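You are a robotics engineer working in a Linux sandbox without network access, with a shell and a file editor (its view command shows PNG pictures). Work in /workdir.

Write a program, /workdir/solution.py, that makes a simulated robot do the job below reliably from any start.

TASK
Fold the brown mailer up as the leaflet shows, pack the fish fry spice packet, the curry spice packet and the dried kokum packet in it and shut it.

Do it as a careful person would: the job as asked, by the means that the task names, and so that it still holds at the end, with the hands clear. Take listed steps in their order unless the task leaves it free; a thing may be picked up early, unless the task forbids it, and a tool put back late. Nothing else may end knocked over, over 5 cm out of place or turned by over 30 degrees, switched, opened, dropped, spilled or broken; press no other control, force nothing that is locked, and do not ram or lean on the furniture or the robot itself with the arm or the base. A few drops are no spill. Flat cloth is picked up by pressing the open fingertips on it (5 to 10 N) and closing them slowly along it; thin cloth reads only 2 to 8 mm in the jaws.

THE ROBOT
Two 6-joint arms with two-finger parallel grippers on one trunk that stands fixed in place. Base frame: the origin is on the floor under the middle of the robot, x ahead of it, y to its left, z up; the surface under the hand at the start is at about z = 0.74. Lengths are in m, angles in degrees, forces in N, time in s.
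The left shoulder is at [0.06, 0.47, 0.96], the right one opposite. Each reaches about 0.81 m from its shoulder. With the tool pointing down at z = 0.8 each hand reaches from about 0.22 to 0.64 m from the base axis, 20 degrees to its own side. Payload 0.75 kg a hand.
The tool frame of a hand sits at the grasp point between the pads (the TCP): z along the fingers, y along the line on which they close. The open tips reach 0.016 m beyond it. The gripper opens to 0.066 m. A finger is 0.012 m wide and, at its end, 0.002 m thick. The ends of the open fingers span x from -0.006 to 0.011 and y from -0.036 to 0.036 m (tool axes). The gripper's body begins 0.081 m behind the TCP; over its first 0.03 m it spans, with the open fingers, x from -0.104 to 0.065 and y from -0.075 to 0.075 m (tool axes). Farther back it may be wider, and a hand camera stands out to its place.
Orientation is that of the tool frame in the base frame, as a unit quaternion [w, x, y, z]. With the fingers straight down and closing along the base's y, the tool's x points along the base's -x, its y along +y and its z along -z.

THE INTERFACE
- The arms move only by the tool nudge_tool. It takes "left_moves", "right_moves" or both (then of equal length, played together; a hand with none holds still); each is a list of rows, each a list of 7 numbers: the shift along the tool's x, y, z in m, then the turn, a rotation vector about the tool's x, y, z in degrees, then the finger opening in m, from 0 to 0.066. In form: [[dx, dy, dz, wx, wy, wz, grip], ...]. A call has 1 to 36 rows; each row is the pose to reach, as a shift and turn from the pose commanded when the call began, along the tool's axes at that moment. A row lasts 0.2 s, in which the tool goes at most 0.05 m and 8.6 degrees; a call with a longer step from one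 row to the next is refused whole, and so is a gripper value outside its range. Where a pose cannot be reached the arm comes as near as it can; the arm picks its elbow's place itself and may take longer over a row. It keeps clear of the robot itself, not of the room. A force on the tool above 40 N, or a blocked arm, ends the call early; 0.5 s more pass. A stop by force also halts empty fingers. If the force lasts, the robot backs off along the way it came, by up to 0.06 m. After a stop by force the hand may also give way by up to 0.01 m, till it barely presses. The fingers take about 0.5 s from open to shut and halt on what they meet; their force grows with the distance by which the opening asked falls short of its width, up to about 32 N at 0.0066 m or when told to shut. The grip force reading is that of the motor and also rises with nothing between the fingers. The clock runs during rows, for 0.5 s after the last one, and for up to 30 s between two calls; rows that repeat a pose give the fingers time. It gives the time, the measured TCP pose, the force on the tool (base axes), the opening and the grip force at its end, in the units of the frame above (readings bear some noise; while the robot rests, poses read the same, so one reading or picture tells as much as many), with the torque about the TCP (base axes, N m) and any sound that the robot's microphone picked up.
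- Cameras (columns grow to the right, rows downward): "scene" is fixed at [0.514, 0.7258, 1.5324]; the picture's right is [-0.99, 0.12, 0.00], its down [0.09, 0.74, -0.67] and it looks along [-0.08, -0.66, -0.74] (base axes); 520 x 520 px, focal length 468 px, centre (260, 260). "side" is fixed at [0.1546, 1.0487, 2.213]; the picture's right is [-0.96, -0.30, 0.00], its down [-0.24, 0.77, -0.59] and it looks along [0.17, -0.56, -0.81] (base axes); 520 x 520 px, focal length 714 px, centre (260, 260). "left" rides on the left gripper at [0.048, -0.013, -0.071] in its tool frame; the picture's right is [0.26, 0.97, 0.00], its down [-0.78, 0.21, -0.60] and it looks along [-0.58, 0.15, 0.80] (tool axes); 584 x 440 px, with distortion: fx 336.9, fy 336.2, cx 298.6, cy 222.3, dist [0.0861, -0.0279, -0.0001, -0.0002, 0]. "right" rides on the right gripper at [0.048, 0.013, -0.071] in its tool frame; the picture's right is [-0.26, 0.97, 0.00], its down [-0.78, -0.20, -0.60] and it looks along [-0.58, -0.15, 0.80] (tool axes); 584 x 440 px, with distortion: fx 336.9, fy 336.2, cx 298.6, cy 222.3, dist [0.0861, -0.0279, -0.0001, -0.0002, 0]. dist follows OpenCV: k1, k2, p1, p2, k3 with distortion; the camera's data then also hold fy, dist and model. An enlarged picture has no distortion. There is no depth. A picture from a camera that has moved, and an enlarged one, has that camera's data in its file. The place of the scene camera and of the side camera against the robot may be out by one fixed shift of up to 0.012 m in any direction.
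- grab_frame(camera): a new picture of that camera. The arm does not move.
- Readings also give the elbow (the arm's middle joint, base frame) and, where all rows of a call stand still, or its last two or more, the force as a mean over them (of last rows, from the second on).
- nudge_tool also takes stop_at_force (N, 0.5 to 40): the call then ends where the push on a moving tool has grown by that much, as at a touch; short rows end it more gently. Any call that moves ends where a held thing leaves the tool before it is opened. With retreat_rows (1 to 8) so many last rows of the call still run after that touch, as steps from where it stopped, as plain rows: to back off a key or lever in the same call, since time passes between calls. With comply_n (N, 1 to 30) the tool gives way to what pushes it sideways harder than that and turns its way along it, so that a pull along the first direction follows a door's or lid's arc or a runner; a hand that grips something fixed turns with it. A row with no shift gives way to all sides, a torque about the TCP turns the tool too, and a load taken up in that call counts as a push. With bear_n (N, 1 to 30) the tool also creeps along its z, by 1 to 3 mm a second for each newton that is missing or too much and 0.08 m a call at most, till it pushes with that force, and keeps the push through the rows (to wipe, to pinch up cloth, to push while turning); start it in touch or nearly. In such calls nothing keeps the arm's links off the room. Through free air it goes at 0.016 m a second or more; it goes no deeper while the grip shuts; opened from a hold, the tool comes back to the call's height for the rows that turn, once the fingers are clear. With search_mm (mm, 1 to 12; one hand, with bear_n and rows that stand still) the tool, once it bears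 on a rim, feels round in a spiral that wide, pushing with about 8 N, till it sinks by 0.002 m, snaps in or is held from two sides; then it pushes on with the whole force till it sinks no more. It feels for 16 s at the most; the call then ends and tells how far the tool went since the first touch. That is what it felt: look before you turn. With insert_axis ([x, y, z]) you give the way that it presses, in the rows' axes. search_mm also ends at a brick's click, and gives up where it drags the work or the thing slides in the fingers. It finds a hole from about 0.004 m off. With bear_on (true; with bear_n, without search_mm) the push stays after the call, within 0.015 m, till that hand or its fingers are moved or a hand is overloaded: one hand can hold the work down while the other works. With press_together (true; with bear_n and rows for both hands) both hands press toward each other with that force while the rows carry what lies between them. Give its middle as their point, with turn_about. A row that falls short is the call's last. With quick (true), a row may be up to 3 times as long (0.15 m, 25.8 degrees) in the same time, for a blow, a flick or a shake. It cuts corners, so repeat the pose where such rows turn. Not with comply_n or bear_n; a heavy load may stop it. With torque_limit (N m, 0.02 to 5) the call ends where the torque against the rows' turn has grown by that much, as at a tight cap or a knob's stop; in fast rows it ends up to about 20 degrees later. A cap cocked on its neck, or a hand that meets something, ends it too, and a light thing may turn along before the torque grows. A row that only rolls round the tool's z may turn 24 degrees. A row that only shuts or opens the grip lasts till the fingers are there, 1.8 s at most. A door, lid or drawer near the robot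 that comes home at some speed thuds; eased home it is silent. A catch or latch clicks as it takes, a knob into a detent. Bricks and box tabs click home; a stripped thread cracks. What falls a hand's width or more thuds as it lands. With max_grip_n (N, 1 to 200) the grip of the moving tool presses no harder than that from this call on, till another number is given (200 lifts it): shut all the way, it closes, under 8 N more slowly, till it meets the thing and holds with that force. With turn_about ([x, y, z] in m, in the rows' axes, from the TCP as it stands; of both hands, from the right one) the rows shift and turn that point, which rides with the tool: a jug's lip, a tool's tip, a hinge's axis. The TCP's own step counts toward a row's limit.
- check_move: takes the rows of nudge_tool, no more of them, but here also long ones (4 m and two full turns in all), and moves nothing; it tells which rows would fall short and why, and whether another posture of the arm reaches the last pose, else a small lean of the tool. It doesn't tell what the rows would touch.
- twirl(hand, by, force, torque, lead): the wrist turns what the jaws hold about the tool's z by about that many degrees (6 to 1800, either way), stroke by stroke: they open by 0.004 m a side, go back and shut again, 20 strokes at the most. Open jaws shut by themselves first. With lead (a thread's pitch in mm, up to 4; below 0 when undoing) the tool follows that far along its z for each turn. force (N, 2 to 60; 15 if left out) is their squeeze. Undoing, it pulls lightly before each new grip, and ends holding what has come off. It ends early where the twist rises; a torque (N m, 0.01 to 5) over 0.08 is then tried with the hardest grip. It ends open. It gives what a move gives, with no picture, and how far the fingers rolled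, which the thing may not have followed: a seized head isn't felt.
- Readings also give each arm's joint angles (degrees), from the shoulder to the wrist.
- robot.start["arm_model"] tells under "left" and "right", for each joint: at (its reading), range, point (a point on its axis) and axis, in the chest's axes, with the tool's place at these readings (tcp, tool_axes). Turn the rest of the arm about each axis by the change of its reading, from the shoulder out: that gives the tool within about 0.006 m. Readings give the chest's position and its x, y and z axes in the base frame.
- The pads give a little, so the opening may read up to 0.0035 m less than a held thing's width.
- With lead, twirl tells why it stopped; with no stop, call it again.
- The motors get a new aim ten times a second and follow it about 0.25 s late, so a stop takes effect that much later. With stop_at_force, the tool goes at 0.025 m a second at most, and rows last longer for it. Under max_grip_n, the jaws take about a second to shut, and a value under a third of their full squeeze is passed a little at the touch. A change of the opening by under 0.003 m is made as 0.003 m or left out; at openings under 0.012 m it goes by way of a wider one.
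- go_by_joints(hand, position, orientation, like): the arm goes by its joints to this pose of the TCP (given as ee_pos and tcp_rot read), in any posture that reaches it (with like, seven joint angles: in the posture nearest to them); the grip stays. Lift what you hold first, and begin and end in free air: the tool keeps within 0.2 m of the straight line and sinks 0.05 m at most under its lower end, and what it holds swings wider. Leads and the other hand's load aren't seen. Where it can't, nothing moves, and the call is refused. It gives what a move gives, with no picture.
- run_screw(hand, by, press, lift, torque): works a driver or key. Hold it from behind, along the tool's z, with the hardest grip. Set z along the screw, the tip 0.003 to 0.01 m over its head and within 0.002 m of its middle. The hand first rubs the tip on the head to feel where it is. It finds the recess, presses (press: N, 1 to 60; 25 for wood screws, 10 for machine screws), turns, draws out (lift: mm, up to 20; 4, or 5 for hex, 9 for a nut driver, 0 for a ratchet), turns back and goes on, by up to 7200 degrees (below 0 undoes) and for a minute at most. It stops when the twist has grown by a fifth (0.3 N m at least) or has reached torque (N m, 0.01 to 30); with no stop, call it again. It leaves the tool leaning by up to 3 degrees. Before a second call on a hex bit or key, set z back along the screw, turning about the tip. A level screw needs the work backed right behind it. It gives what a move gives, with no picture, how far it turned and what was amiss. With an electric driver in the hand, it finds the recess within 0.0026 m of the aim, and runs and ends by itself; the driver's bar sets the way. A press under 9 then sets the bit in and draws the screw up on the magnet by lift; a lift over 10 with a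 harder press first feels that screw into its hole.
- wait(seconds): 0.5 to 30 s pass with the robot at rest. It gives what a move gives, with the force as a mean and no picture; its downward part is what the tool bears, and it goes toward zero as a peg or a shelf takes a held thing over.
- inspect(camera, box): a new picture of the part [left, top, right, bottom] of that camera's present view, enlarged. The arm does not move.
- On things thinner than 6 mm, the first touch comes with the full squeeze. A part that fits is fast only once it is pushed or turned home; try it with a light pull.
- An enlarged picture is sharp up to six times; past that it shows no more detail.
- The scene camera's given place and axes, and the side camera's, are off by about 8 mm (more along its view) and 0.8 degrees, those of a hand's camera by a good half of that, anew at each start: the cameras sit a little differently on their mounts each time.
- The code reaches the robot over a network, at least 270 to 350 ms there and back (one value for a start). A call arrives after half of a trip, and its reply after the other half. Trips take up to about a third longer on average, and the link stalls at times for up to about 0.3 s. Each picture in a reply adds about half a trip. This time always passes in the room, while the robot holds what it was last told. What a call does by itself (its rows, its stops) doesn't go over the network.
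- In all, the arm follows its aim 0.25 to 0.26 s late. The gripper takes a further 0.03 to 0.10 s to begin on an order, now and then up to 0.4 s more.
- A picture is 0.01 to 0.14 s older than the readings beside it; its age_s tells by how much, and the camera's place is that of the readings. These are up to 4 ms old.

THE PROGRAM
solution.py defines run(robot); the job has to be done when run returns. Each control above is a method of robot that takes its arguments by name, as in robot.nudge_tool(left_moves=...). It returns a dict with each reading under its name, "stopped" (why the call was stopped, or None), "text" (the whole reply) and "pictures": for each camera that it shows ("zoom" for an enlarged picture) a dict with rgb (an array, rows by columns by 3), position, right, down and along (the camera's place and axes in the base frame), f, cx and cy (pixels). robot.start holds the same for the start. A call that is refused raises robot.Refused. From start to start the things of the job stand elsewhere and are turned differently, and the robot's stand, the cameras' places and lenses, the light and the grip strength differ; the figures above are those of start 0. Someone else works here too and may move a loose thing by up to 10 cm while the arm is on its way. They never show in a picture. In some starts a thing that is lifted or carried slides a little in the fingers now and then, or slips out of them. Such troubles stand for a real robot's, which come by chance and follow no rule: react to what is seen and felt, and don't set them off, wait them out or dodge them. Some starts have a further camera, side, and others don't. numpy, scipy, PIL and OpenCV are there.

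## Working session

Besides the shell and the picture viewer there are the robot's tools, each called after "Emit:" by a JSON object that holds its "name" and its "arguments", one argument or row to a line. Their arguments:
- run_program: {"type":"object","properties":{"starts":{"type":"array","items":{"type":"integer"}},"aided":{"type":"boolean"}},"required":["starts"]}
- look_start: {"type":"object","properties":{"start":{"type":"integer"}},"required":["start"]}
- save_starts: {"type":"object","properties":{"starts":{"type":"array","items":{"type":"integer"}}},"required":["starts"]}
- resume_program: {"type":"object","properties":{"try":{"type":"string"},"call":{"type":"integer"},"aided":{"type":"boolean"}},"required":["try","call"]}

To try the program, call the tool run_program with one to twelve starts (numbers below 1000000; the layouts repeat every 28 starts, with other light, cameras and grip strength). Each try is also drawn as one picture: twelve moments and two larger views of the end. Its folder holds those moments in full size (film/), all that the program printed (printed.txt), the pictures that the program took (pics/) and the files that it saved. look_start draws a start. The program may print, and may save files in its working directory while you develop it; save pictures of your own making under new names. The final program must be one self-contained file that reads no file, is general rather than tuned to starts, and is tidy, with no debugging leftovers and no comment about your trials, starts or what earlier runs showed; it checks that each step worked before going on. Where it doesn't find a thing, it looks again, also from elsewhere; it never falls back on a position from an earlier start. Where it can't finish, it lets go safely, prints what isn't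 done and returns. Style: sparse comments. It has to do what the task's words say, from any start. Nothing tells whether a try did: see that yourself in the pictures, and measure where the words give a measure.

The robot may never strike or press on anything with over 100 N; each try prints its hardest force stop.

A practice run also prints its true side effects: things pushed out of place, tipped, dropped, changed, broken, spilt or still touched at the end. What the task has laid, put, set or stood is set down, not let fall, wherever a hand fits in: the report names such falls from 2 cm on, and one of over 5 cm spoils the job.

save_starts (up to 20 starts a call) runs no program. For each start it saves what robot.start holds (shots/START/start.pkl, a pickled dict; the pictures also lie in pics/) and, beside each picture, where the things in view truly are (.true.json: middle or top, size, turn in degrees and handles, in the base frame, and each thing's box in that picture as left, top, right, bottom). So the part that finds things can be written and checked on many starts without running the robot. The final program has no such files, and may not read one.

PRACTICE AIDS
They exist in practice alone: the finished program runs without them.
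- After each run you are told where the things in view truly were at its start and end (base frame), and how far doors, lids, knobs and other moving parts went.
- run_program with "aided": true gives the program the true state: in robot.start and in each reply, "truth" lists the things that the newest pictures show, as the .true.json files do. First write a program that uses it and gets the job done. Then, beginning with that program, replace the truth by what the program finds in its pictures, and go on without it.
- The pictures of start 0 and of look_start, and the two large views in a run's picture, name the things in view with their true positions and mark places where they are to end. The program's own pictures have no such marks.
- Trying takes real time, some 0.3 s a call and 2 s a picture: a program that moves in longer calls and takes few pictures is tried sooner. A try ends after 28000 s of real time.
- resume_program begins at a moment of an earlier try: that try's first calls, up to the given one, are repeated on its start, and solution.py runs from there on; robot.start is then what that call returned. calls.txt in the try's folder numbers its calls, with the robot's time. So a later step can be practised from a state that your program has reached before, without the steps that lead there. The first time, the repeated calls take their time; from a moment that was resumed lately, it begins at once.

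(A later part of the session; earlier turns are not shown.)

```bash
cd /workdir; sed -n 1,480p src/m_steps.py
```

```text
# ---------------------------------------------------------------- the job

class Job:
    """Points and leans are given in the mailer's frame for the left hand, and are mirrored for the right."""

    WORK = np.array([0.385, 0.235, -4])
    HOME = np.array([0.33, 0.11, 2])
    LID_VIEW = (-0.02, 0.005, 0.065), -60, 65, 0.31
    FLOOR_VIEW = (0, 0, 0.03), -80, 35, 0.27
    SIDE_VIEW = (0, 0.2, 0.03), -60, 30, 0.3

    def __init__(self, robot):
        self.rig = Rig(robot)
        self.left, self.right = self.rig.left, self.rig.right
        self.scene = Scene(self.rig)
        self.spots, self.packed, self.folded = {}, [], set()
        self.doubts, self.source, self.held = {}, None, np.zeros(3)

    def place(self, point, pose=None):
        x, y, yaw = self.scene.pose if pose is None else pose
        return np.array([x, y, TABLE]) + rot_z(yaw) @ point

    def local(self, point):
        return rot_z(-self.scene.pose[2]) @ (point - self.place((0, 0, 0)))

    def towards(self, arm, vector):
        return rot_z(self.scene.pose[2]) @ (np.array(vector, float) * [1, arm.side, 1])

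    def at(self, arm, point, lean, grip=0.0, finger=0):
        """Pose with one fingertip, or the middle between both, at a point."""
        mirror = np.diag([1, arm.side, 1])
        axes = rot_z(self.scene.pose[2]) @ mirror @ (tool(*lean) if np.ndim(lean) == 1 else lean) @ mirror
        return self.place(mirror @ point) - axes @ (TIP + [0, arm.side * finger * grip / 2, 0]), axes, grip

    def view(self, arm, point, heading, slant, distance):
        """Pose for looking at a point of the mailer, or a like one that the arm can reach."""
        spot = self.place(np.array(point) * [1, arm.side, 1])
        for turn, steeper in ((0, 0), (15, 0), (0, 15), (-15, 0), (30, 15), (-30, 15)):
            pose = arm.viewing(spot, self.scene.pose[2] + arm.side * (heading + turn), slant - steeper, distance)
            if arm.nearest(*pose[:2]) is not None:
                break
        return pose

    def look(self, arm, *view, still=False, **guesses):
        """Look at the mailer from a view or from where the hand is, and failing that from farther away."""
        if view:
            arm.travel(self.view(arm, *view))
        if not still:
            self.scene.loosen()
        if self.scene.look(arm, **guesses):
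            return
        for heading in (-60, -30, -85):
            arm.travel(self.view(arm, (0.03, 0.03, 0.04), heading, 40, 0.42))
            self.scene.loosen()
            if self.scene.look(arm, **{**guesses, 'shift': 0.2, 'turn': 60}):
                return
        raise Trouble('the mailer is not to be seen')

    def press(self, poses, force):
        """Bring hands down on what lies at their poses and keep them pressing: {arm: pose}."""
        poses = {arm: (p + UP * lowest(axes), axes, grip) for arm, (p, axes, grip) in poses.items()}
        self.rig.go({arm: [(p + UP * 0.008, *rest)] for arm, (p, *rest) in poses.items()})
        self.rig.go({arm: [pose] for arm, pose in poses.items()}, push=-UP * force, step=0.004)
        for _ in range(3):
            gaps = {arm: np.clip(arm.aim[0][2] - arm.read()[0][2], -0.004, 0.006) for arm in poses}
            if max(map(abs, gaps.values())) < 0.002:
                return
            self.rig.go({arm: [arm.shifted(UP * (z - gap)) for z in (0.002, 0)] for arm, gap in gaps.items()},
                        push=-UP * force)

    def hold(self, arm, point, lean, *view, force=18, **guesses):
        """Press on a point of the mailer with one hand, and see with the other that it is there."""
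        for _ in range(3):
            p, axes, grip = self.at(arm, point, lean)
            far = np.linalg.norm(p - arm.aim[0]) > 0.045
            if arm.push.any():
                self.leave(arm, height=0.05 if far else 0.01)
            if far:
                arm.travel((p + UP * 0.09, axes, grip))
            self.press({arm: (p, axes, grip)}, force)
            self.look(self.right if arm is self.left else self.left, *view, **guesses)
            note('hold off', ((arm.read()[0] - self.at(arm, point, lean)[0]) @ rot_z(self.scene.pose[2]) * 1e3).round())  #dev
            off = arm.read()[0] - self.at(arm, point, lean)[0]
            if np.linalg.norm(off[:2]) < 0.013 and off[2] > -0.009:
                return
        raise Trouble('the mailer cannot be held down')

    def park(self, arm):
        return np.array([0.3, 0.3 * arm.side + 0.08, 0.98]), tool(-45 * arm.side), OPEN

    def leave(self, *arms, height=0.1):
        self.rig.go({arm: [(arm.read()[0] + UP * z, *arm.aim[1:]) for z in (0, 0.004, height)] for arm in arms})

    def step_aside(self):
        if self.right.push.any():
            self.leave(self.right, height=0.002)
            self.right.go(self.right.shifted(self.towards(self.right, (0, 0.09, 0.06))))

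    def slide(self, goal, left_pins):
        """Pin flat parts of the mailer with both hands and move it to goal (x, y, yaw)."""
        start = self.scene.pose
        steps = np.linspace(start, start + 1.1 * (goal - start), 5)
        paths = {}
        for arm, pins in ((self.left, left_pins), (self.right, ((0, -0.215), (0, -0.14), (0.088, -0.12), (0, -0.07)))):
            for pin in pins:
                path = [arm.pointing(self.place([*pin, 2 * HALF], step)) for step in steps]
                if all(clear_of_stand(p, axes) and arm.solve(p, axes) is not None
                       and np.linalg.norm((p - arm.shoulder)[:2]) > 0.295 for p, axes, _ in path):
                    paths[arm] = path
                    break
            else:
                raise Trouble('the mailer is out of reach')
        self.step_aside()
        self.rig.travel({arm: (path[0][0] + UP * 0.09, *path[0][1:]) for arm, path in paths.items()})
        self.press({arm: path[0] for arm, path in paths.items()}, 9)
        moves = {arm: (arm.sent, []) for arm in paths}
        heights = {arm: arm.read()[0][2] - path[0][0][2] - lowest(path[0][1]) for arm, path in paths.items()}
        for i in range(5):
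            for arm, path in paths.items():
                p, axes, grip = path[i]
                way = (path[max(i, 1)][0] - path[max(i, 1) - 1][0]) * [1, 1, 0]
                height = heights[arm] + lowest(axes)
                moves[arm][1].extend(arm.rows([(p + UP * height, axes, grip)], step=0.007,
                                              push=9 * (0.4 * way / (np.linalg.norm(way) + 0.002) - UP), dwell=0.2))
            count = max(len(rows) for _, rows in moves.values())
            for _, rows in moves.values():
                rows.extend(rows[-1:] * (count - len(rows)))
        self.rig.play(moves, bear_n=7)
        self.leave(*paths)
        self.left.unsure = self.right.unsure = True
        self.scene.expect_pose(goal, 0.005 + 0.15 * np.linalg.norm((goal - start)[:2]), 2 + 0.15 * abs(goal - start)[2])

    def near(self, goal, slack=1):
        """Whether the mailer is near goal; away from the right arm it may be off by less."""
        off = (self.scene.pose - goal) / [0.012, 0.01, 4]
        return max(*np.abs(off), off @ [0.7, 1.3, 0]) < slack

    def bring(self, goal, slack=1, pins=((0, 0.225), (0.012, 0.22), (-0.012, 0.03), (0.005, 0.01))):
        """Slide the mailer, with its side flaps still flat, until it is near goal."""
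        for _ in range(4):
            if self.near(goal, slack):
                return
            self.slide(goal, pins)
            self.look(self.left, (0.05, 0.04, 0.03), -55, 45, 0.32)
            slack = 1.2
        if not self.near(goal, 2):
            raise Trouble('the mailer does not slide into place')

    def pry(self, edge, length, angle):
        """Slide an open left fingertip along the table against a flat flap's edge and lift that by friction."""
        arm, way = self.left, self.towards(self.left, (0, -1, 0))
        p, axes, _ = self.at(arm, (*edge, 0), (-90, 7, -90), OPEN, 1)
        goal = self.place((*edge, 0))

        def pose(ahead, height):
            return p + way * ahead + UP * height, axes, OPEN

        arm.travel(pose(-0.011, 0.07))
        arm.go(pose(-0.011, 0.02), pose(-0.009, 0.008), step=0.015)
        arm.go(pose(-0.007, 0), push=-UP * 4, step=0.003)
        floor = min(0.001, (arm.tip(1) - goal)[2])
        L = []; rec = lambda: L.append('%.1f/%.1f' % tuple((arm.tip(1) - goal) @ np.column_stack([way, UP]) * 1e3)); rec()  #dev
        arm.go(pose(0, floor), push=way * 8 - UP * 3.5, step=0.002, dwell=0.2)
        rec()  #dev
        ahead, start, rows = np.clip((arm.tip(1) - goal) @ way, 0, 0.004), arm.sent, []
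        for a in np.radians(np.r_[0, 4, 9:angle:8, angle]):
            rows += arm.rows([pose(ahead + length * (1 - np.cos(a)), floor + length * np.sin(a))],
                             push=7 * (way * np.cos(a) - UP * np.sin(a)))
        self.rig.play({arm: (start, rows)})
        rec(); self.mark('pried ' + ' '.join(L))  #dev
        arm.go(arm.shifted(-way * 0.004 + UP * 0.002), arm.shifted(-way * 0.025 + UP * 0.02))

    def lift_flap(self, creases, edge, length, angle, least, heading=-45, tries=2):
        """Pry a flap on the left up, and tell whether its creases are seen to stay bent by the least angle."""
        guesses = np.array([0, 2.5, 1.7]) * least / len(creases)
        for tried in range(tries):
            self.pry(edge, length, angle + 3 * tried)
            self.look(self.left, (*edge, 0), heading - 30 * (tried % 2), 33, 0.23, **dict.fromkeys(creases, guesses))
            if sum(self.scene.angles[name] for name in creases) > least:
                return True
        return False

    def find(self):
        self.scene.expect_pose((0.35, 0.18, 0), 0.1, 30)
        self.right.jump(self.park(self.right))
        self.left.jump(self.view(self.left, (0.04, 0, 0), -35, 25, 0.42))
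        self.look(self.left, shift=0.2, turn=60)
        self.look(self.left, (0.05, 0, 0), -80, 50, 0.3, still=True)
        self.look(self.left, (0.08, 0.03, 0), 0, 40, 0.26, still=True)
        self.left.travel(self.view(self.left, (0.05, 0, 0), -60, 45, 0.4))
        yaw = self.scene.pose[2]
        self.look(self.right, (0.03, 0.05, 0), yaw - 90, 55, 0.3, still=True)
        self.look(self.right, (0.03, 0.08, 0), yaw - 35, 45, 0.27, still=True)

    def by_flap(self, name, point, skew, roll=-90, **angles):
        """Pose of the left hand that pinches a flap on the left, for these crease angles."""
        axes, shift = frames(angles)[name]
        return self.at(self.left, axes @ [*point, 0] + shift, axes @ tool(skew - 90, 90, roll))

    def by_wing(self, *stations):
        return [self.by_flap('lwing', (0.18, 0.12), -max(0, back + lid - 30) / 2, back=back, lid=lid, lwing=wing)
                for back, lid, wing in stations]

    def lead(self, there, dwell, back, rise=0.0):
        """Pinch a flap on the left at the first pose, lead it there slowly, pause, and let it go on the way back."""
        arm, (p, axes, _) = self.left, there[0]
        away = self.towards(arm, (0, 0.045, rise))
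        arm.travel((p + away + UP * 0.04, axes, 0.036))
        arm.go((p + away, axes, 0.036), (p, axes, 0.036), step=0.015)
        arm.go((p, axes, 0.0), dwell=0.4)
        self.mark('pinched %.1f' % (arm.width() * 1e3))  #dev
        if 0.001 < arm.width() < 0.006:
            arm.go(*there[1:], step=0.006, dwell=dwell)
            self.mark('farthest w %.1f' % (arm.width() * 1e3))  #dev
            arm.go(*back, step=0.02)
        arm.go(arm.shifted(grip=0.036))
        arm.go(arm.shifted(self.towards(arm, (0, 0.07, 0.03))))

    def raise_back(self):
        """Lift the back wall by the lid's left wing, far enough for the lid to clear what stands behind it."""
        self.bring(np.array([np.clip(self.scene.pose[0] - 0.02, 0.295, 0.34), 0.24, 0]), 1,
                   [(0.175, 0.12), (0.09, 0.12), (0, 0.14), (0.015, 0.02)])
        self.left.travel(self.view(self.left, (0.08, 0.05, 0), -50, 35, 0.32))
        if self.scene.angles['lwing'] < 18:
            self.hold(self.right, (0.09, 0.12, 0.003), (-58, 42, 0))
            self.lift_flap(['lwing'], (0.182, 0.1555), 0.0631, 54, 15)
        self.hold(self.right, (max(-0.01, 0.305 - self.scene.pose[0]), 0.05, 0.003), (-50, 42, 0))
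        stations = [(self.scene.angles['back'], 0, 45), (22, 7, 40), (45, 7, 30), (70, 3, 20), (100, -10, 10)]
        self.lead(self.by_wing(*stations), 2, self.by_wing((70, -5, 15), (50, -3, 20)), 0.012)
        self.leave(self.right)
        self.scene.expect(8, lid=-3, lwing=10)
        self.look(self.left, (0.06, 0.03, 0.04), -60, 50, 0.32, back=(0, 25, 45))

    def set_back(self):
        """Bend the back wall well past upright, so that it stays up.

        The lid is bent back meanwhile; a second time less so, which takes the wall itself farther.
        """
        self.bring(self.WORK + [0.012, 0, -2])
        self.hold(self.right, (-0.036, 0.055, 0.003), (-54, 48, 0))
        back, lid = self.scene.angles['back'], self.scene.angles['lid']
        if back < 55:
            there = [(back, lid, 22), (75, -5, 15), (92, -12, 10), (112, -30, 5), (132, -48, 0), (158, -68, -10),
                     (168, -74, -12)]
        else:
            there = [(back, lid, 5), (112, -30, 5), (132, -40, 0), (150, -49, -8), (164, -58, -12)]
        self.lead(self.by_wing(*there), 6, self.by_wing((135, -58, -10), (110, -48, -10), (84, -35, -5)))
        self.leave(self.right, height=0.04)
        self.scene.expect(10, lwing=0, rwing=-5, lbe=-15, rbe=-15)
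        self.look(self.left, (0.04, 0.03, 0.05), -60, 55, 0.32, back=(42, 65, 80), lid=(-3, -20, -30))

    def back_wall(self):
        self.doubts = dict(back=(0, 25, 45, 65, 80), lid=(0, 0, -3, -20, -30))
        bends = 0
        for _ in range(8):
            back, free = self.scene.angles['back'], bends < 3 and self.scene.angles['front'] < 11
            if self.folded or back > (76 if free else 66):
                return
            if back < 22:
                self.raise_back()
            else:
                self.set_back()
                bends += 1
        raise Trouble('the back wall does not stay up')

    def pushing(self, arm, angles, name, edge, depth, lean, grip, finger, aside=0):
        """Pose in which a finger's flank bears on a panel's free edge, or its tip on the panel's outer face."""
        axes, shift = frames(angles)[name]
        heading, tilt = lean
        flank = tool(heading, tilt + (5 if finger > 0 else -20))[:, 2]
        way = flank if flank @ axes[:, 2] < 0 else axes @ rot_z(heading)[:, 0]
        tip = axes @ [*edge, -HALF] + shift + depth * way - 0.003 * (finger < 0) * tool(heading, tilt + 90)[:, 2]
        return self.at(arm, tip, rot(np.radians(aside) * rot_z(heading)[:, 0]) @ tool(heading, tilt, -90), grip, finger)

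    def lift_front(self):
        """Lift the front wall by its left ear, far enough for a finger to get under it."""
        def by_ear(*stations):
            return [self.by_flap('lfe', (-0.092, 0.123), 0.6 * front, front=front, lfe=ear) for front, ear in stations]

        self.hold(self.right, (0.018, 0.068, 0.003), (-76, 46, 0), (-0.06, 0.1, 0), -60, 40, 0.26)
        if self.scene.angles['lfe'] < 20:
            self.lift_flap(['lfe'], (-0.085, 0.148), 0.048, 66, 15, -85)
        self.lead(by_ear((self.scene.angles['front'], 50), (25, 50), (50, 45), (68, 35)), 1,
                  by_ear((45, 30), (32, 28)), 0.012)
        self.scene.expect(8, lfe=25)
        self.look(self.left, (-0.06, 0.03, 0.02), -85, 45, 0.26, front=(0, 22))

    def sweep_front(self):
        """Push the front wall well past upright, so that it stays up."""
        arm = self.left
        self.hold(self.right, (0.024, 0.089, 0.003), (-76, 45, 0))
        angles = np.r_[self.scene.angles['front']:140:12, 146]
        path = [self.pushing(arm, {'front': a}, 'front', (-0.125, -0.026),
                             np.interp(a, (4, 15, 50, 100, 146), (0, 0.013, 0.013, 0.026, 0.018)),
                             (0, np.interp(a, (50, 135), (6, 28))), np.interp(a, (70, 120), (OPEN, 0.03)), 1)
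                for a in angles]
        path = [(p, axes @ rot_z(180), grip) for p, axes, grip in path]
        clear = self.towards(arm, (-0.008, 0, 0))
        arm.travel((path[0][0] + clear + UP * 0.06, *path[0][1:]))
        arm.go((path[0][0] + clear, *path[0][1:]), step=0.02)
        self.right.go(self.right.aim, push=self.towards(arm, (-4, 0, -18)))
        arm.go(*path, step=0.003, dwell=5)
        self.mark('front held')  #dev
        self.right.go(self.right.aim, push=-UP * 18)
        back = path[max(0, np.searchsorted(angles, 66) - 1):][::-1]
        arm.go(*back, (back[-1][0] + clear + UP * 0.07, *back[-1][1:]), step=0.02)
        self.scene.expect(15, lfe=5, rfe=-5)
        self.look(arm, (-0.02, 0.03, 0.04), -100, 45, 0.3, front=(15, 40, 60, 80))

    def front_wall(self):
        self.doubts = dict(front=(0, 20, 50, 78))
        sweeps = 0
        for _ in range(7):
            if self.scene.angles['lout'] < 15:
                self.bring(self.WORK, 2)
            if self.folded or self.scene.angles['front'] > (70 if sweeps < 2 else 58):
                break
            if self.scene.angles['front'] < 11:
                self.lift_front()
            else:
                self.sweep_front()
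                sweeps += 1
        else:
            raise Trouble('the front wall does not stay up')
        self.step_aside()
        zoom(self)  #dev

    def hold_front(self):
        """Keep the front wall upright and the mailer down with the right hand."""
        arm, lean = self.right, (-90, 45, 0)
        self.look(self.left, (0, 0.07, 0.03), -80, 50, 0.27)
        p, axes, grip = self.at(arm, on(self.scene.angles, 'front', -0.107, 0.065), lean, 0.05)
        arm.travel((p - 0.05 * axes[:, 2], axes, grip))
        arm.go((p, axes, grip))
        pose = self.at(arm, (-0.0515, 0.065, 0.056), lean)
        arm.go(pose, step=0.004, dwell=0.6)
        self.mark('front pinched %.1f' % (arm.width() * 1e3))  #dev
        if not 0.001 < arm.width() < 0.006:
            raise Trouble('the front wall is not in the grip')
        arm.go(pose, push=-UP * 10)
        self.scene.expect(3, front=88)
        self.scene.expect_pose()
        self.look(self.left)

    def fold_in(self, arm, crease, axes, finger, radii, force, gap):
        """Push a side flap round its crease with one finger and pinch it flat; tell whether both layers were felt.

        Until the pinch, the other finger stays a gap behind the panel that the flap folds on to.
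        """
        def pose(inside, outside, grip, finger):
            return self.at(arm, crease + axes @ [inside, outside, 0], axes @ tool(-90, 50, 0), grip, finger)

        def station(angle, radius, behind):
            c, s = np.cos(np.radians(angle)), np.sin(np.radians(angle))
            inside = radius * s - 0.004 * c
            return pose(finger * inside, radius * c + 0.004 * s, np.clip(inside + behind, 0, OPEN), finger)

        angles = (-62, -10, 20, 45, 70, 90, 110, 135)
        path = [station(a, np.interp(a, (-62, -10, 45, 110), (0.052, radii[0], *radii)), gap) for a in angles[:-1]]
        path.append(station(angles[-1], radii[1] - 0.005, gap - 0.006))
        out = self.towards(arm, (0, 0.05, 0.02))
        arm.travel((path[0][0] + out, *path[0][1:]))
        first, rows = arm.sent, []
        for a, stop in zip(angles, path):
            way = self.towards(arm, axes @ rot_z(-finger * a) @ [finger, 0, 0])
            rows += arm.rows([stop], way * np.interp(a, (-10, 45, 90, 135), (0, force, force, 0)), step=0.012)
        self.rig.play({arm: (first, rows)})
        arm.go(pose(finger * 0.0015, -0.016, 0.0, 0), step=0.006, dwell=1)
        self.mark('flap pinched %.1f' % (arm.width() * 1e3))  #dev
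        double = 0.0028 < arm.width() < 0.008
        arm.go(*path[:4:-1], (path[5][0] + out, *path[5][1:]), step=0.012)
        self.mark('flap free')  #dev
        return double

    def fold_ear(self, arm, name, *view):
        end, self.doubts = 1 if name[1] == 'b' else -1, {name: (-10, 40, 90)}
        for tried in range(3):
            felt = self.fold_in(arm, np.array([end * 0.0515, 0.1, 0.014]), np.eye(3), -end, (0.036, 0.03), 2.2, 0.014)
            self.look(arm, *view, **({name: (94,)} if felt else self.doubts))
            if felt or tried == 2 and self.scene.angles[name] > 86:
                return self.folded.add(name)
        raise Trouble(f'an ear on the {arm.name} does not fold in')

    def left_ears(self):
        for name in ('lfe', 'lbe'):
            if name not in self.folded:
                self.fold_ear(self.left, name, (0, 0.09, 0.03), -80, 40, 0.25)

    def rolling(self, arm, *stations):
        """Poses that lead an inner wall through stations (outer wall, knee, tilt, opening, depth)."""
        return [self.pushing(arm, {'lout': out, 'ltop': knee / 4, 'lin': knee * 3 / 4}, 'lin', (-0.018, 0.2555), depth,
                             (-90, tilt), grip, -1, 6) for out, knee, tilt, grip, depth in stations]

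    def under(self, arm, y, z):
        return self.at(arm, (-0.018, y, z), tool(-90, 42, -90))

    def astride(self, arm, y, z, grip=0.0, finger=0):
        return self.at(arm, (-0.018, y, z), rot_y(-6) @ tool(-90, 0, -90), grip, finger)

    def roll_over(self, arm, *lead_in):
        """Roll a side wall over its ears, ending with the fingers astride it.

        The finger bears near the knee at first and slides out from there, so that both of the knee's creases bend.
        """
        outer, top, inner = (self.scene.angles[arm.name[0] + name] for name in ('out', 'top', 'in'))
        if outer > 35 and top + inner > 55:
            path = [self.at(arm, on({'lout': out}, 'lout', -0.018, 0.166, -0.005),
                            rot_y(-6) @ tool(-90, min(45, 90 - out), -90), OPEN, 1) for out in (38, 50, 70, 88)]
            path.insert(0, (path[0][0] + self.towards(arm, (0, 0.05, 0.05)), *path[0][1:]))
        else:
            path = [*lead_in, *self.rolling(
                arm, (45, 28, 42, 0, 0.045), (60, 35, 42, 0, 0.045), (75, 45, 35, 0, 0.045), (88, 50, 25, 0.02, 0.05),
                (90, 65, 15, 0.05, 0.05), (90, 82, 5, OPEN, 0.036), (90, 100, 0, OPEN, 0.026))]
        path += self.rolling(arm, (90, 120, 0, 0.056, 0.024), (90, 140, 0, 0.044, 0.024), (90, 160, 0, 0.028, 0.024))
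        arm.travel(path[0])
        arm.go(*path[1:], step=0.012)
        self.mark('rolled')  #dev

    def fork(self, arm, upper, lower, height):
        """Pose with one fingertip on a side wall's top and the other against its inner wall."""
        across = np.array([0.042, upper - lower, 0.022])
        width = np.linalg.norm(across)
        y = across / width
        z = rot(y * np.radians(25)) @ np.cross(y, [0, -1, 0])
        z /= np.linalg.norm(z)
        return self.at(arm, (0.034, upper, height), np.column_stack([np.cross(y, z), y, z]), width, 1)

    def drag_home(self, arm):
        """Pinch a rolled wall low down, then push its inner wall outward and drag it down with one fingertip."""
        arm.go(self.astride(arm, 0.1, 0.03, 0.04), self.astride(arm, 0.1, 0.013, 0.04), step=0.008)
        arm.go(self.astride(arm, 0.1, 0.014), dwell=0.6)
        self.m(arm, 'pinched')  #dev
        if not 0.006 < arm.width() < 0.013:
            raise Trouble(f'the {arm.name} side wall is not rolled over')
        offset = np.clip((arm.read()[0] - arm.aim[0]) @ self.towards(arm, (0, 1, 0)), -0.003, 0.007)
        arm.go(self.astride(arm, 0.0955 + offset, 0.02, 0.02, -1), step=0.003)
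        arm.go(self.astride(arm, 0.099 + offset, 0.02, 0.02, -1), push=self.towards(arm, (0, 3, 0)), step=0.001)
        self.m(arm, 'pushed')  #dev
        arm.go(self.astride(arm, 0.099 + offset, 0.012, 0.02, -1), push=self.towards(arm, (0, 3, -4)), step=0.001)
        self.m(arm, 'dragged')  #dev
        arm.go(self.astride(arm, 0.09 + offset, 0.014, 0.02, -1), self.astride(arm, 0.09, 0.03, 0.02, -1),
               self.astride(arm, 0.09, 0.06, 0.05, -1), step=0.012)
        return offset

    def press_home(self, arm, offset):
        """Press a rolled wall's top down while the other finger holds its inner wall closed."""
        def push(outward, down):
            return self.towards(arm, (0, outward, -down))

        hover = self.fork(arm, 0.103 + offset, 0.091 + offset, 0.089)
        arm.go(hover, push=push(3.5, 0), step=0.012)
        self.m(arm, 'hover')  #dev
        arm.go(self.fork(arm, 0.103 + offset, 0.091 + offset, 0.081), push=push(4, 4), step=0.002)
        self.m(arm, 'landed')  #dev
        for lower in (0.0925 + offset, 0.0955 + offset):
            arm.go(self.fork(arm, 0.1 + offset, lower, 0.08), push=push(4, 5), step=0.001, turn=2)
            self.m(arm, 'closed')  #dev
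            arm.go(self.fork(arm, 0.1 + offset, lower, 0.075), push=push(7, 24), step=0.0008, dwell=0.4)
            self.m(arm, 'pressed')  #dev
            if self.rig.clicks or arm.tip(1)[2] < TABLE + 0.07:
                break
        arm.go(hover, step=0.004)
        arm.go(self.astride(arm, 0.09, 0.06, 0.05, -1), step=0.012)

    def m(self, arm, t):  #dev
        R = rot_z(-self.scene.pose[2]); o = self.place([0, 0, 0])  #dev
        self.mark('%s up %s low %s F %s click %d' % (t, (R @ (arm.tip(1) - o) * 1e3).round(1), (R @ (arm.tip(-1) - o) * 1e3).round(1), arm.force().round(), self.rig.clicks))  #dev

    def latch(self, arm):
        """Work a rolled wall's tab into its slot, until it clicks."""
        for _ in range(3):
            self.press_home(arm, self.drag_home(arm))
            if self.rig.clicks:
                angles = {'out': 89.7, 'top': 90, 'in': 89.5, 'fe': 89.5, 'be': 89.5}
                self.scene.lock(front=89.7, back=90, **{arm.name[0] + name: angle for name, angle in angles.items()})
                return
        raise Trouble(f'the {arm.name} side wall does not latch')
```

```bash
cd /workdir; sed -n 480,1000p src/m_steps.py
```

```text
    def side_states(self, arm):
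        """How a side flap may stand when the work on it has broken off."""
        names = [arm.name[0] + name for name in ('out', 'top', 'in')]
        states = np.array([(0, 0, 0), (0, 6, 10), (28, 8, 6), (48, 30, 20), (48, 25, 72), (50, 46, 62), (90, 75, 105)])
        unlike = np.abs(states - [self.scene.angles[name] for name in names]).sum(1)
        return dict(zip(names, states[np.argsort(-unlike)].T))

    def straighten_back(self):
        """Draw a sagging back wall forward, or its ear props the side wall up."""
        back, lid, wing = (self.scene.angles[name] for name in ('back', 'lid', 'lwing'))
        self.lead(self.by_wing((back, lid, wing), (96, lid, wing)), 1, self.by_wing((86, lid, wing)))
        self.scene.expect(3, back=83)
        self.look(self.left, (0, 0.16, 0.02), -60, 40, 0.28)

    def left_side(self):
        arm, self.doubts = self.left, self.side_states(self.left)
        self.look(arm, (0, 0.16, 0.02), -60, 40, 0.28, **self.doubts)
        if self.scene.angles['back'] < 81.5:
            self.straighten_back()
        flat = sum(self.scene.angles[name] for name in self.doubts) < 8
        if flat and not self.lift_flap(['ltop', 'lin'], (-0.026, 0.2555), 0.0757, 41, 8, tries=4):
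            raise Trouble('the left flap stays flat on the table')
        self.roll_over(arm, *(self.under(arm, *point) for point in (
            (0.275, 0.07), (0.27, 0.02), (0.262, 0.005), (0.247, 0.005), (0.235, 0.012), (0.222, 0.04))))

    def left_latch(self):
        self.latch(self.left)
        self.left.go(self.left.shifted(UP * 0.04), self.left.shifted(self.towards(self.left, (0, 0.04, 0.06))))
        self.right.go(self.right.shifted(grip=0.03))
        self.right.go(self.right.shifted(-0.09 * self.right.aim[1][:, 2]))

    def take_wall(self):
        """Take the mailer by its finished left wall."""
        arm = self.left
        self.look(arm, (0, 0, 0.03), -70, 35, 0.3)
        arm.travel(self.astride(arm, 0.1, 0.11, 0.036))
        arm.go(self.astride(arm, 0.1, 0.04, 0.036), step=0.015)
        arm.go(self.astride(arm, 0.1, 0.04), dwell=0.4)
        self.mark('wall held %.1f' % (arm.width() * 1e3))  #dev
        if not 0.005 < arm.width() < 0.013:
            raise Trouble('the left wall is not in the grip')
        self.held = arm.read()[0] - arm.aim[0]
        self.carry(self.scene.pose)

    def carry(self, goal, tip=0):
        """Move the mailer by its left wall to goal, and stand it there or tip it on its left edge."""
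        arm, start, edge = self.left, self.scene.pose, np.array([0, 0.1045, 0])
        turn = rot([-np.radians(tip), 0, 0])
        point = edge + turn @ ([-0.018, 0.1, 0.04] - edge) + UP * self.held[2]
        path = []
        for pose in np.linspace(start, goal, 4)[1:]:
            self.scene.expect_pose(pose)
            path.append(self.at(arm, point, turn @ rot_y(-6) @ tool(-90, 0, -90)))
        if tip or np.any(goal != start):
            arm.go(*[(p + UP * 0.002, *rest) for p, *rest in path], step=0.015, turn=3, dwell=0.2)
        if not tip:
            arm.go(path[-1], push=-UP * 8, step=0.002)
        self.mark('carried')  #dev

    def put_home(self):
        """Bring the mailer, by its left wall, to where both hands reach it well."""
        if not self.near(self.HOME, 2):
            self.right.travel(self.park(self.right))
            if not self.left.push.any():
                self.take_wall()
            self.carry(self.HOME)
            self.left.go(self.left.shifted(grip=0.036))
            self.leave(self.left, height=0.07)
            self.look(self.left, (0, -0.04, 0.04), -80, 40, 0.3)

    def raise_right(self):
        """Tip the mailer so that a finger gets under its right flap, and bend that up."""
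        arm, self.rig.clicks = self.right, 0
        self.look(arm, (0, 0.13, 0.02), -80, 55, 0.27)
        self.carry(self.scene.pose, 12)
        arm.travel(self.under(arm, 0.28, 0.08))
        arm.go(*(self.under(arm, *point) for point in ((0.265, 0.024), (0.232, 0.022), (0.228, 0.046))), step=0.012)
        self.mark('under')  #dev
        self.carry(self.scene.pose)
        path = self.rolling(arm, (30, 14, 42, 0, 0.03), (45, 25, 42, 0, 0.03), (60, 45, 42, 0, 0.03))
        arm.go(*path, step=0.012, dwell=0.6)
        self.mark('raised')  #dev
        arm.go(*path[1::-1], self.under(arm, 0.27, 0.08), step=0.02)
        self.scene.expect(8, rtop=2, rin=15)
        self.look(arm, (0, 0.14, 0.04), -40, 50, 0.28, rout=(0, 30))
        if self.scene.angles['rout'] > 10:
            self.folded.add('rout')

    def right_ears(self):
        if 'rout' not in self.folded:
            self.take_wall()
            view = (0, 0.09, 0.03), -70, 55, 0.25
            for name, goal in (('rfe', (0.376, 0.24, -4)), ('rbe', (0.355, 0.237, -7))):
                self.carry(np.array(goal))
                if name not in self.folded:
                    self.look(self.right, *view)
                    self.fold_ear(self.right, name, *view)

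    def right_flap(self):
        self.doubts = self.side_states(self.right)
        for _ in range(3):
            if 'rout' not in self.folded:
                self.raise_right()
        if 'rout' not in self.folded:
            raise Trouble('the right flap stays flat on the table')

    def hold_wall(self, arm, *view, **guesses):
        """Hook a finger over a finished side wall and press on it."""
        ahead = -0.027 if self.scene.angles[arm.name[0] + 'wing'] > 50 else -0.012
        self.hold(arm, (ahead, 0.085, 0.073), (-75, 55, 0), *view, force=12, **guesses)

    def right_side(self):
        self.doubts = self.side_states(self.right)
        self.put_home()
        self.hold_wall(self.left, (0, 0.1, 0.04), -40, 45, 0.28, **self.doubts)
        arm, now = self.right, self.scene.angles
        (p, *rest), = self.rolling(arm, (min(now['rout'], 35), min(now['rtop'] + now['rin'], 20), 42, 0, 0.03))
        self.roll_over(arm, *((p + self.towards(arm, (0, y, z)), *rest) for y, z in ((0.07, 0.07), (0.015, 0), (0, 0))))

    def right_latch(self):
        self.latch(self.right)
        self.left.go(self.left.aim, push=-UP * 17, dwell=0.6)
        self.mark('firm')  #dev
        self.leave(self.left, self.right, height=0.07)
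        zoom(self)  #dev

    def room(self, *poses):
        """How far a hand keeps from the mailer on its way through poses."""
        panel, ends = LINES[:2]
        turns, shifts = (np.array(a)[panel] for a in zip(*frames(self.scene.angles).values()))
        card = (np.einsum('nij,nkj->nki', turns, ends) + shifts[:, None]).reshape(-1, 3)
        card = card @ rot_z(self.scene.pose[2]).T + self.place((0, 0, 0))
        path = [poses[0], *(step for a, b in zip(poses, poses[1:]) for step in between(a, b, 0.02, 10))]
        points = np.array([(card - p) @ axes for p, axes, _ in path])[:, :, None]
        return np.linalg.norm(points - np.clip(points, GRIPPER[:, 0], GRIPPER[:, 1]), axis=-1).min()

    def detour(self, pose):
        """Take the right hand a higher way towards a pose where the straight one passes too near the mailer."""
        path = [self.right.aim, *self.right.route(pose)]
        for rise in (0, 0.03, 0.06, 0.1):
            raised = [(p + UP * rise, axes, pose[2]) for p, axes, _ in path]
            if self.room(*raised) > 0.01:
                break
        if rise:
            note('detour', rise, self.room(*path), self.room(*raised))  #dev
            self.right.go(*raised)

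    def fly(self, pose):
        self.detour(pose)
        self.right.travel(pose)

    def glance(self, sought, point, heading, slant, distance):
        """Look at a part of the table with the right hand, remember the packets there, and give the sought one."""
        for extra in (0, 0.03, 0.06, 0.12):
            pose = self.right.viewing(np.array(point), heading, slant, distance + extra)
            if self.room(pose) > 0.02 and self.right.nearest(*pose[:2]) is not None:
                break
        else:
            return None, 0
        self.fly(pose)
        self.scene.snap(self.right)
        fits = {name: self.scene.packet(name, TABLE + 0.012, name == sought)
                for name in PACKETS if name not in self.packed}
        self.spots.update({name: spot for name, (spot, share) in fits.items()
                           if share > (0.7 if name in self.spots else 0.45)})
        note('glance', extra or '', *['%s %.2f %s%s' % (k[:4], s, '' if x is None else terr(k, x), x[4:].round() if x is not None and x[4] else '') for k, (x, s) in fits.items()])  #dev
        return fits[sought]

    def handling(self, spot):
        """Heading, tilt and pose for taking a packet, and point and lean for laying it in; None where none will do.

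        The fingers do not fit down to the mailer's floor, so a low packet is held near one end and set on the other.
        """
        arm, floor, askew = self.right, 2 * HALF + PACKET[2] * len(self.packed), rot(np.radians([*spot[4:], 0]))
        x, y, _ = self.local(spot[:3])
        if -0.13 < x < 0.2 and y > -0.17 or np.linalg.norm(spot[4:]) > 25:
            return None
        options = []
        for heading, end, lean, extra in product((spot[3], spot[3] + 180), (1, -1), range(14, 32, 3),
                                                 (0, 0.008, 0.016, 0.022)):
            height = max(0.038, floor + 0.0065) + extra
            pitch = np.degrees(np.arcsin((height - floor - 0.0065) / 0.078))
            tilt, along = lean - end * pitch, end * (0.028 if pitch > 1 else 0.01)
            axes, target = askew @ tool(heading, tilt), ((0, -along, height), (-90, lean))
            take = spot[:3] + askew @ rot_z(heading) @ [along, 0, -0.001] - axes @ TIP, axes, 0.0
            joints = [arm.solve(p + UP * z, axes)
                      for (p, axes, _), rise in ((take, 0.05), (self.at(arm, *target), 0.1)) for z in (0, rise)]
            off_stand = take[0][0] - 0.11 * axes[0, 2] > 0.255
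            if all(q is not None and q[2] > 28 for q in joints) and axes[2, 2] < -0.743 and off_stand:
                strain = 0.1 * abs(joints[0][5] - joints[2][5]) + 6 * max(0, 24 - joints[1][4])
                options.append((abs(tilt) + lean + 3000 * extra + strain, heading, tilt, take, target))
        for _, heading, tilt, (p, axes, _), target in sorted(options, key=lambda option: option[0]):
            if self.room(*((p + shift, axes, 0) for shift in (-0.05 * axes[:, 2], 0, UP * 0.065))) > 0.012:
                return heading, tilt, (p, axes, 0.0), target
        return None

    def locate(self, name):
        """Find a packet and measure it from close by, with the hand turned as for taking it; None if it isn't seen."""
        for overview in ((0.47, -0.24), (0.36, -0.2), (0.5, -0.4), (0.56, -0.1), (0.33, -0.42), (0.4, 0.05)):
            if name not in self.spots:
                self.glance(name, (*overview, TABLE), 30, 27, 0.42)
            for slant, least in ((27, 0.68), (12, 0.68), (40, 0.68), (27, 0.55)):
                if name not in self.spots:
                    break
                guess = self.spots[name]
                heading, tilt = (self.handling(guess) or (30, 20))[:2]
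                spot, share = self.glance(name, guess[:3], heading, min(tilt + slant, 70), 0.23)
                if share > least and np.linalg.norm(spot[:2] - guess[:2]) < 0.03:
                    if not spot[4:].any() or abs(attitude(spot)[:, 2] @ attitude(guess)[:, 2]) > 0.99:
                        del self.spots[name]
                        return spot
            self.spots.pop(name, None)
        return None

    def pull(self, spot):
        """Drag a packet with a fingertip to the nearest place where it can be taken; one that leans, downhill."""
        arm, ways = self.right, [rot_z(heading)[:, 0] for heading in range(0, 360, 30)]
        flat, axes = np.array([*spot[:2], TABLE + 0.012, spot[3], 0, 0]), attitude(spot)
        for length in (0.012, 0.025, 0.04, 0.06, 0.1):
            good = [way for way in ways if self.handling(flat + np.r_[way * length, 0, 0, 0])]
            if good:
                break
        else:
            raise Trouble('a packet is out of reach')
        way = max(good, key=lambda way: way @ (np.mean(good, 0) + 2 * axes[:, 2] * np.sign(axes[2, 2])))
        pose = arm.pointing(spot[:3] + UP / np.abs(2 * axes[2] / PACKET).max())
        arm.travel(self.view(arm, *self.SIDE_VIEW))
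        self.fly((pose[0] + UP * 0.06, *pose[1:]))
        self.press({arm: pose}, 5)
        arm.go(arm.shifted(way * (length + 0.018)), push=2.5 * way - 5 * UP, step=0.008)
        self.leave(arm)

    def take(self, pose):
        """Grasp a packet and lift it; tell whether it is held."""
        arm, (p, axes, _) = self.right, pose
        self.fly((p - axes[:, 2] * 0.05, axes, OPEN))
        arm.go((p - axes[:, 2] * 0.018, axes, OPEN), step=0.015, dwell=0.2)
        arm.settle()
        arm.go((p, axes, OPEN), step=0.005)
        self.mark('down %s' % ((arm.read()[0] - pose[0]) @ axes * 1e3).round(1))  #dev
        if arm.read()[0][2] < p[2] + 0.005:
            arm.grip(0, 18)
        self.mark('gripped %.1f' % (arm.width() * 1e3))  #dev
        if not self.holding():
            arm.grip(OPEN)
        arm.go(arm.shifted(UP * 0.02), arm.shifted(UP * 0.065), step=0.02)
        return self.holding()

    def holding(self):
        return 0.048 < self.right.width() < 0.061

    def lay(self, point, lean):
        """Carry the held packet in from the right, past the lid, and set it down in the mailer.

        The open fingers are a tight fit between the walls and would lift the mailer, so they close again on the way up.
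        """
        self.look(self.left)
        arm, (p, axes, _) = self.right, self.at(self.right, point, lean)
        above = p + UP * (0.13 - point[2])
        beside = above + self.towards(arm, (-0.01, 0.22, 0)), axes, 0.0
        self.detour(beside)
        arm.go(*arm.route(beside), (above, axes, 0.0), step=0.045, turn=8.4)
        if self.holding():
            arm.go((p + UP * 0.03, axes, 0.0), step=0.02)
            arm.settle()
            arm.go((p, axes, 0.0), step=0.006)
            self.mark('laid %s w %.1f' % (((arm.read()[0] - p) * 1e3).round(1), arm.width() * 1e3))  #dev
        arm.grip(0.061)
        free = p + UP * max(0.006, PACKET[2] * (len(self.packed) + 1) + 0.016 - point[2])
        arm.go((free, axes, 0.061), (free, axes, 0.04), step=0.01, dwell=0.2)
        self.mark('freed %.1f' % (arm.width() * 1e3))  #dev
        arm.go((above, axes, 0.061 if self.holding() else 0.04), step=0.02)

    def inside(self, name):
        """Look into the mailer and tell whether the packet lies there."""
        self.fly(self.view(self.right, *self.FLOOR_VIEW))
        self.look(self.right)
        spot, share = self.scene.packet(name, TABLE + 0.011 + PACKET[2] * len(self.packed))
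        note('inside', name, share, '' if spot is None else terr(name, spot), tpack(name))  #dev
        return share > 0.3 and np.all(np.abs(self.local(spot[:3])) < [0.04, 0.07, 0.065])

    def pack(self):
        """Pack the packets one by one; one that cannot be taken where it lies waits for the others."""
        def watch():
            self.rig.travel({self.left: self.view(self.left, (0, 0.1, 0.03), -80, 50, 0.36),
                             self.right: self.view(self.right, *self.FLOOR_VIEW)})
            self.look(self.right)

        self.doubts, self.spots = {}, {}
        watch()
        if not self.near(self.HOME, 2):
            self.put_home()
            watch()
        waiting, postponed = [name for name in PACKETS if name not in self.packed], set()
        for _ in range(12):
            name = waiting[0]
            self.right.travel(self.view(self.right, *self.SIDE_VIEW))
            spot = self.locate(name)
            plan = None if spot is None else self.handling(spot)
            if plan:
                self.source = plan[2]
                if self.take(plan[2]):
                    self.lay(*plan[3])
                self.source = None
            if self.inside(name):
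                self.packed.append(waiting.pop(0))
                if not waiting:
                    zoom(self)  #dev
                    return
            elif not plan and name not in postponed and len(waiting) > 1:
                postponed.add(name)
                waiting.append(waiting.pop(0))
            elif spot is None:
                raise Trouble(f'the {name} packet is not to be seen')
            elif not plan:
                self.pull(spot)
        raise Trouble(f'the {waiting[0]} packet is not in the mailer')

    def fold_tuck(self):
        """Bend the tuck flap in, and leave the lid upright."""
        def by_tuck(*stations):
            return [self.by_flap('tuck', (0.264, 0.066), 0, 90, back=89, lid=lid, tuck=tuck) for lid, tuck in stations]

        self.doubts = dict(lid=(-30, 3, 25, 50, 90), tuck=(0, 70, 70, 65, 88))
        winged = max(self.scene.angles['lwing'], self.scene.angles['rwing']) > 50
        if self.scene.angles['lid'] > 15:
            self.look(self.left, *self.LID_VIEW, trust=10, **self.doubts)
        elif not winged:
            self.put_home()
        for _ in range(4):
            lid, tuck = self.scene.angles['lid'], self.scene.angles['tuck']
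            if tuck > 55 and (-8 < lid < 15 or lid > 60):
                return
            if not self.right.push.any():
                self.hold_wall(self.right, (0.08, 0.03, 0.13), -45, 65, 0.3)
                lid, tuck = self.scene.angles['lid'], self.scene.angles['tuck']
            if winged:
                self.lead(by_tuck((lid, tuck), (lid / 2, 75), (-2, 80)), 2, by_tuck((3, 70)))
                self.folded -= {'lwing', 'rwing'}
            else:
                self.lead(by_tuck((lid, tuck), (lid + 10, max(tuck, 30)), (-8, max(tuck, 60)), (4, 95), (16, 130)), 3,
                          by_tuck((8, 100), (3, 75)))
                self.scene.expect(8, lwing=-5, rwing=-5)
            self.look(self.left, (0.04, 0.03, 0.12), -55, 70, 0.3, lid=(lid, 3, 3, 3), tuck=(tuck, 45, 90, 72))
        raise Trouble('the tuck flap does not stay bent')

    def fold_wing(self, arm, other):
        """Fold a lid wing in; the other hand bears on the front wall's middle, or the mailer would turn about it.

        Its fingers lie as flat as the robot's stand allows, for steep ones slide off the wall and tip the mailer.
        """
        def stand_by():
            if other.push.any():
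                self.leave(other, height=0.04)
            other.travel(self.at(other, (-0.065, 0.17, 0.15), lean))

        name, lean = arm.name[0] + 'wing', (-38, np.interp(self.scene.pose[0], (0.312, 0.335), (40, 48)), 0)
        if name in self.folded:
            return
        self.doubts = {name: (0, 30, 70)}
        for _ in range(3):
            stand_by()
            self.hold(other, (-0.035, 0, 0.068), lean, (0.04, 0.05, 0.11), -55, 70, 0.28, force=13)
            now = self.scene.angles
            lid = max(now['lid'] + 4, 3)
            crease = on({**now, 'lid': lid}, 'lid', 0.172, 0.0924)
            if self.fold_in(arm, crease, rot_y(90 - now['back'] - lid), -1, (0.045, 0.036), 1.7, 0.025):
                self.folded.add(name)
                self.scene.expect(2, **{name: 94, 'lid': lid - 4})
                return stand_by()
            self.scene.expect(8, lid=lid)
            self.take_stock()
        raise Trouble(f'the {arm.name} wing does not fold in')

    def left_wing(self):
        self.fold_wing(self.left, self.right)

    def right_wing(self):
        self.fold_wing(self.right, self.left)
        self.right.travel(self.park(self.right))
        zoom(self)  #dev

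    def ridge(self, lid, tuck, on_lid, on_tuck, gap=0.0):
        """Pose of the left hand with one fingertip on the lid's outer face and the other on the tuck flap's."""
        angles = {'back': 89, 'lid': lid, 'tuck': tuck}
        a, b = (on(angles, name, 0.224 + x, 0.02, -0.003 - gap) for name, x in (('lid', -on_lid), ('tuck', on_tuck)))
        lean = rot_y(-np.degrees(np.arctan2(a[2] - b[2], a[0] - b[0]))) @ tool(-90, np.interp(lid, (0, 40), (35, 8)), 0)
        return self.at(self.left, a, lean, min(OPEN, np.linalg.norm(a - b)), 1)

    def on_lid(self, lid, turn):
        point = on({'back': 89, 'lid': lid}, 'lid', 0.188, 0.02, -0.004)
        return self.at(self.left, point, rot_y(turn) @ tool(-90, 8, 0), OPEN, 1)

    def lower_lid(self):
        """Bring the lid down with the tuck flap held well in, so that it passes behind the front wall."""
        arm, lid, tuck = self.left, self.scene.angles['lid'], self.scene.angles['tuck']
        p, axes, grip = self.ridge(lid, tuck, 0.02, 0.035, 0.007)
        arm.travel((p - 0.06 * axes[:, 2] + UP * 0.03, axes, grip))
        arm.go((p - 0.03 * axes[:, 2], axes, grip), (p, axes, grip), step=0.015)
        self.mark('astride')  #dev
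        stations = (15, tuck, 0.025, 0.036), (28, 95, 0.032, 0.038), (38, 116, 0.036, 0.038)
        arm.go(*(self.ridge(*station) for station in stations), step=0.008, turn=5)
        self.mark('tuck in')  #dev
        for station in ((50, 116, 0.036, 0.038), (66, 111, 0.036, 0.035)):
            arm.go(self.ridge(*station), push=-UP * 2.5, step=0.005)
            self.mark((station, (arm.read()[0] - arm.aim[0]).round(3)))  #dev

    def shut(self):
        arm, self.doubts = self.left, dict(lid=(3, 25, 50, 75, 90), tuck=(70, 70, 65, 95, 88))
        self.look(arm, (0.02, 0.05, 0.11), -65, 65, 0.28)
        if self.scene.angles['lid'] < 60:
            self.lower_lid()
        else:
            p, axes, grip = self.on_lid(73, -12)
            arm.travel((p + UP * 0.05, axes, grip))
        for station in ((73, -12), (82, 0), (91, 8)):
            arm.go(self.on_lid(*station), push=-UP * 3, step=0.006, turn=4)
            self.mark((station, (arm.read()[0] - arm.aim[0]).round(3)))  #dev
        arm.go(arm.aim, push=-UP * 17, dwell=2)
        self.mark('pressed %d' % self.rig.clicks)  #dev
        self.leave(arm)
        self.mark('left')  #dev
        self.scene.expect(5, lwing=92, rwing=92)
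        self.look(arm, *self.LID_VIEW, trust=15, lid=(25, 50, 75, 90), tuck=(72, 60, 95, 90))
        zoom(self)  #dev
        if self.scene.angles['back'] + self.scene.angles['lid'] < 175:
            raise Trouble('the lid does not stay shut')

    def withdraw(self):
        """Put back a packet that is still held, let go of the mailer and take both hands away."""
        if self.source and self.holding():
            p, axes, _ = self.source
            self.leave(self.right, height=max(0.005, TABLE + 0.15 - self.right.read()[0][2]))
            self.right.go(*self.right.route((p + UP * 0.06, axes, 0.0)), (p, axes, 0.0), step=0.02)
            self.right.grip(OPEN)
        self.source = None
        for arm in sorted((self.left, self.right), key=lambda arm: arm.push.any()):
            p, axes = arm.read()
            grip = min(OPEN, arm.width() + 0.02 * (arm.width() > 0.001))
            arm.go((p, axes, grip), dwell=0.4)
            if p[2] < TABLE + 0.2:
                back = p - 0.04 * axes[:, 2] + UP * 0.01
                arm.go((p + UP * 0.003, axes, grip), (back, axes, grip), (back + UP * 0.06, axes, grip), step=0.02)
        for arm in (self.left, self.right):
            arm.travel(self.park(arm))

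    def take_stock(self):
        self.withdraw()
        self.look(self.left, (0.04, 0.03, 0.05), -60, 50, 0.34, **self.doubts)

    def carry_out(self, steps, tries=5):
        """Go through steps; after trouble, let go, see how things stand and go through them again."""
        for tried in range(tries):
            try:
                if tried:
                    self.take_stock()
                for step in steps:
                    step(self)
                return
            except Trouble:
                if tried == tries - 1:
                    raise

    TASKS = {
        'find the mailer': (find,),
        'fold up the front, back and left walls': (back_wall, front_wall, hold_front, left_ears, left_side, left_latch),
        'fold up the right wall': (right_ears, right_flap, right_side, right_latch),
        'pack the packets': (pack,),
        'shut the lid': (fold_tuck, left_wing, right_wing, shut),
    }
```

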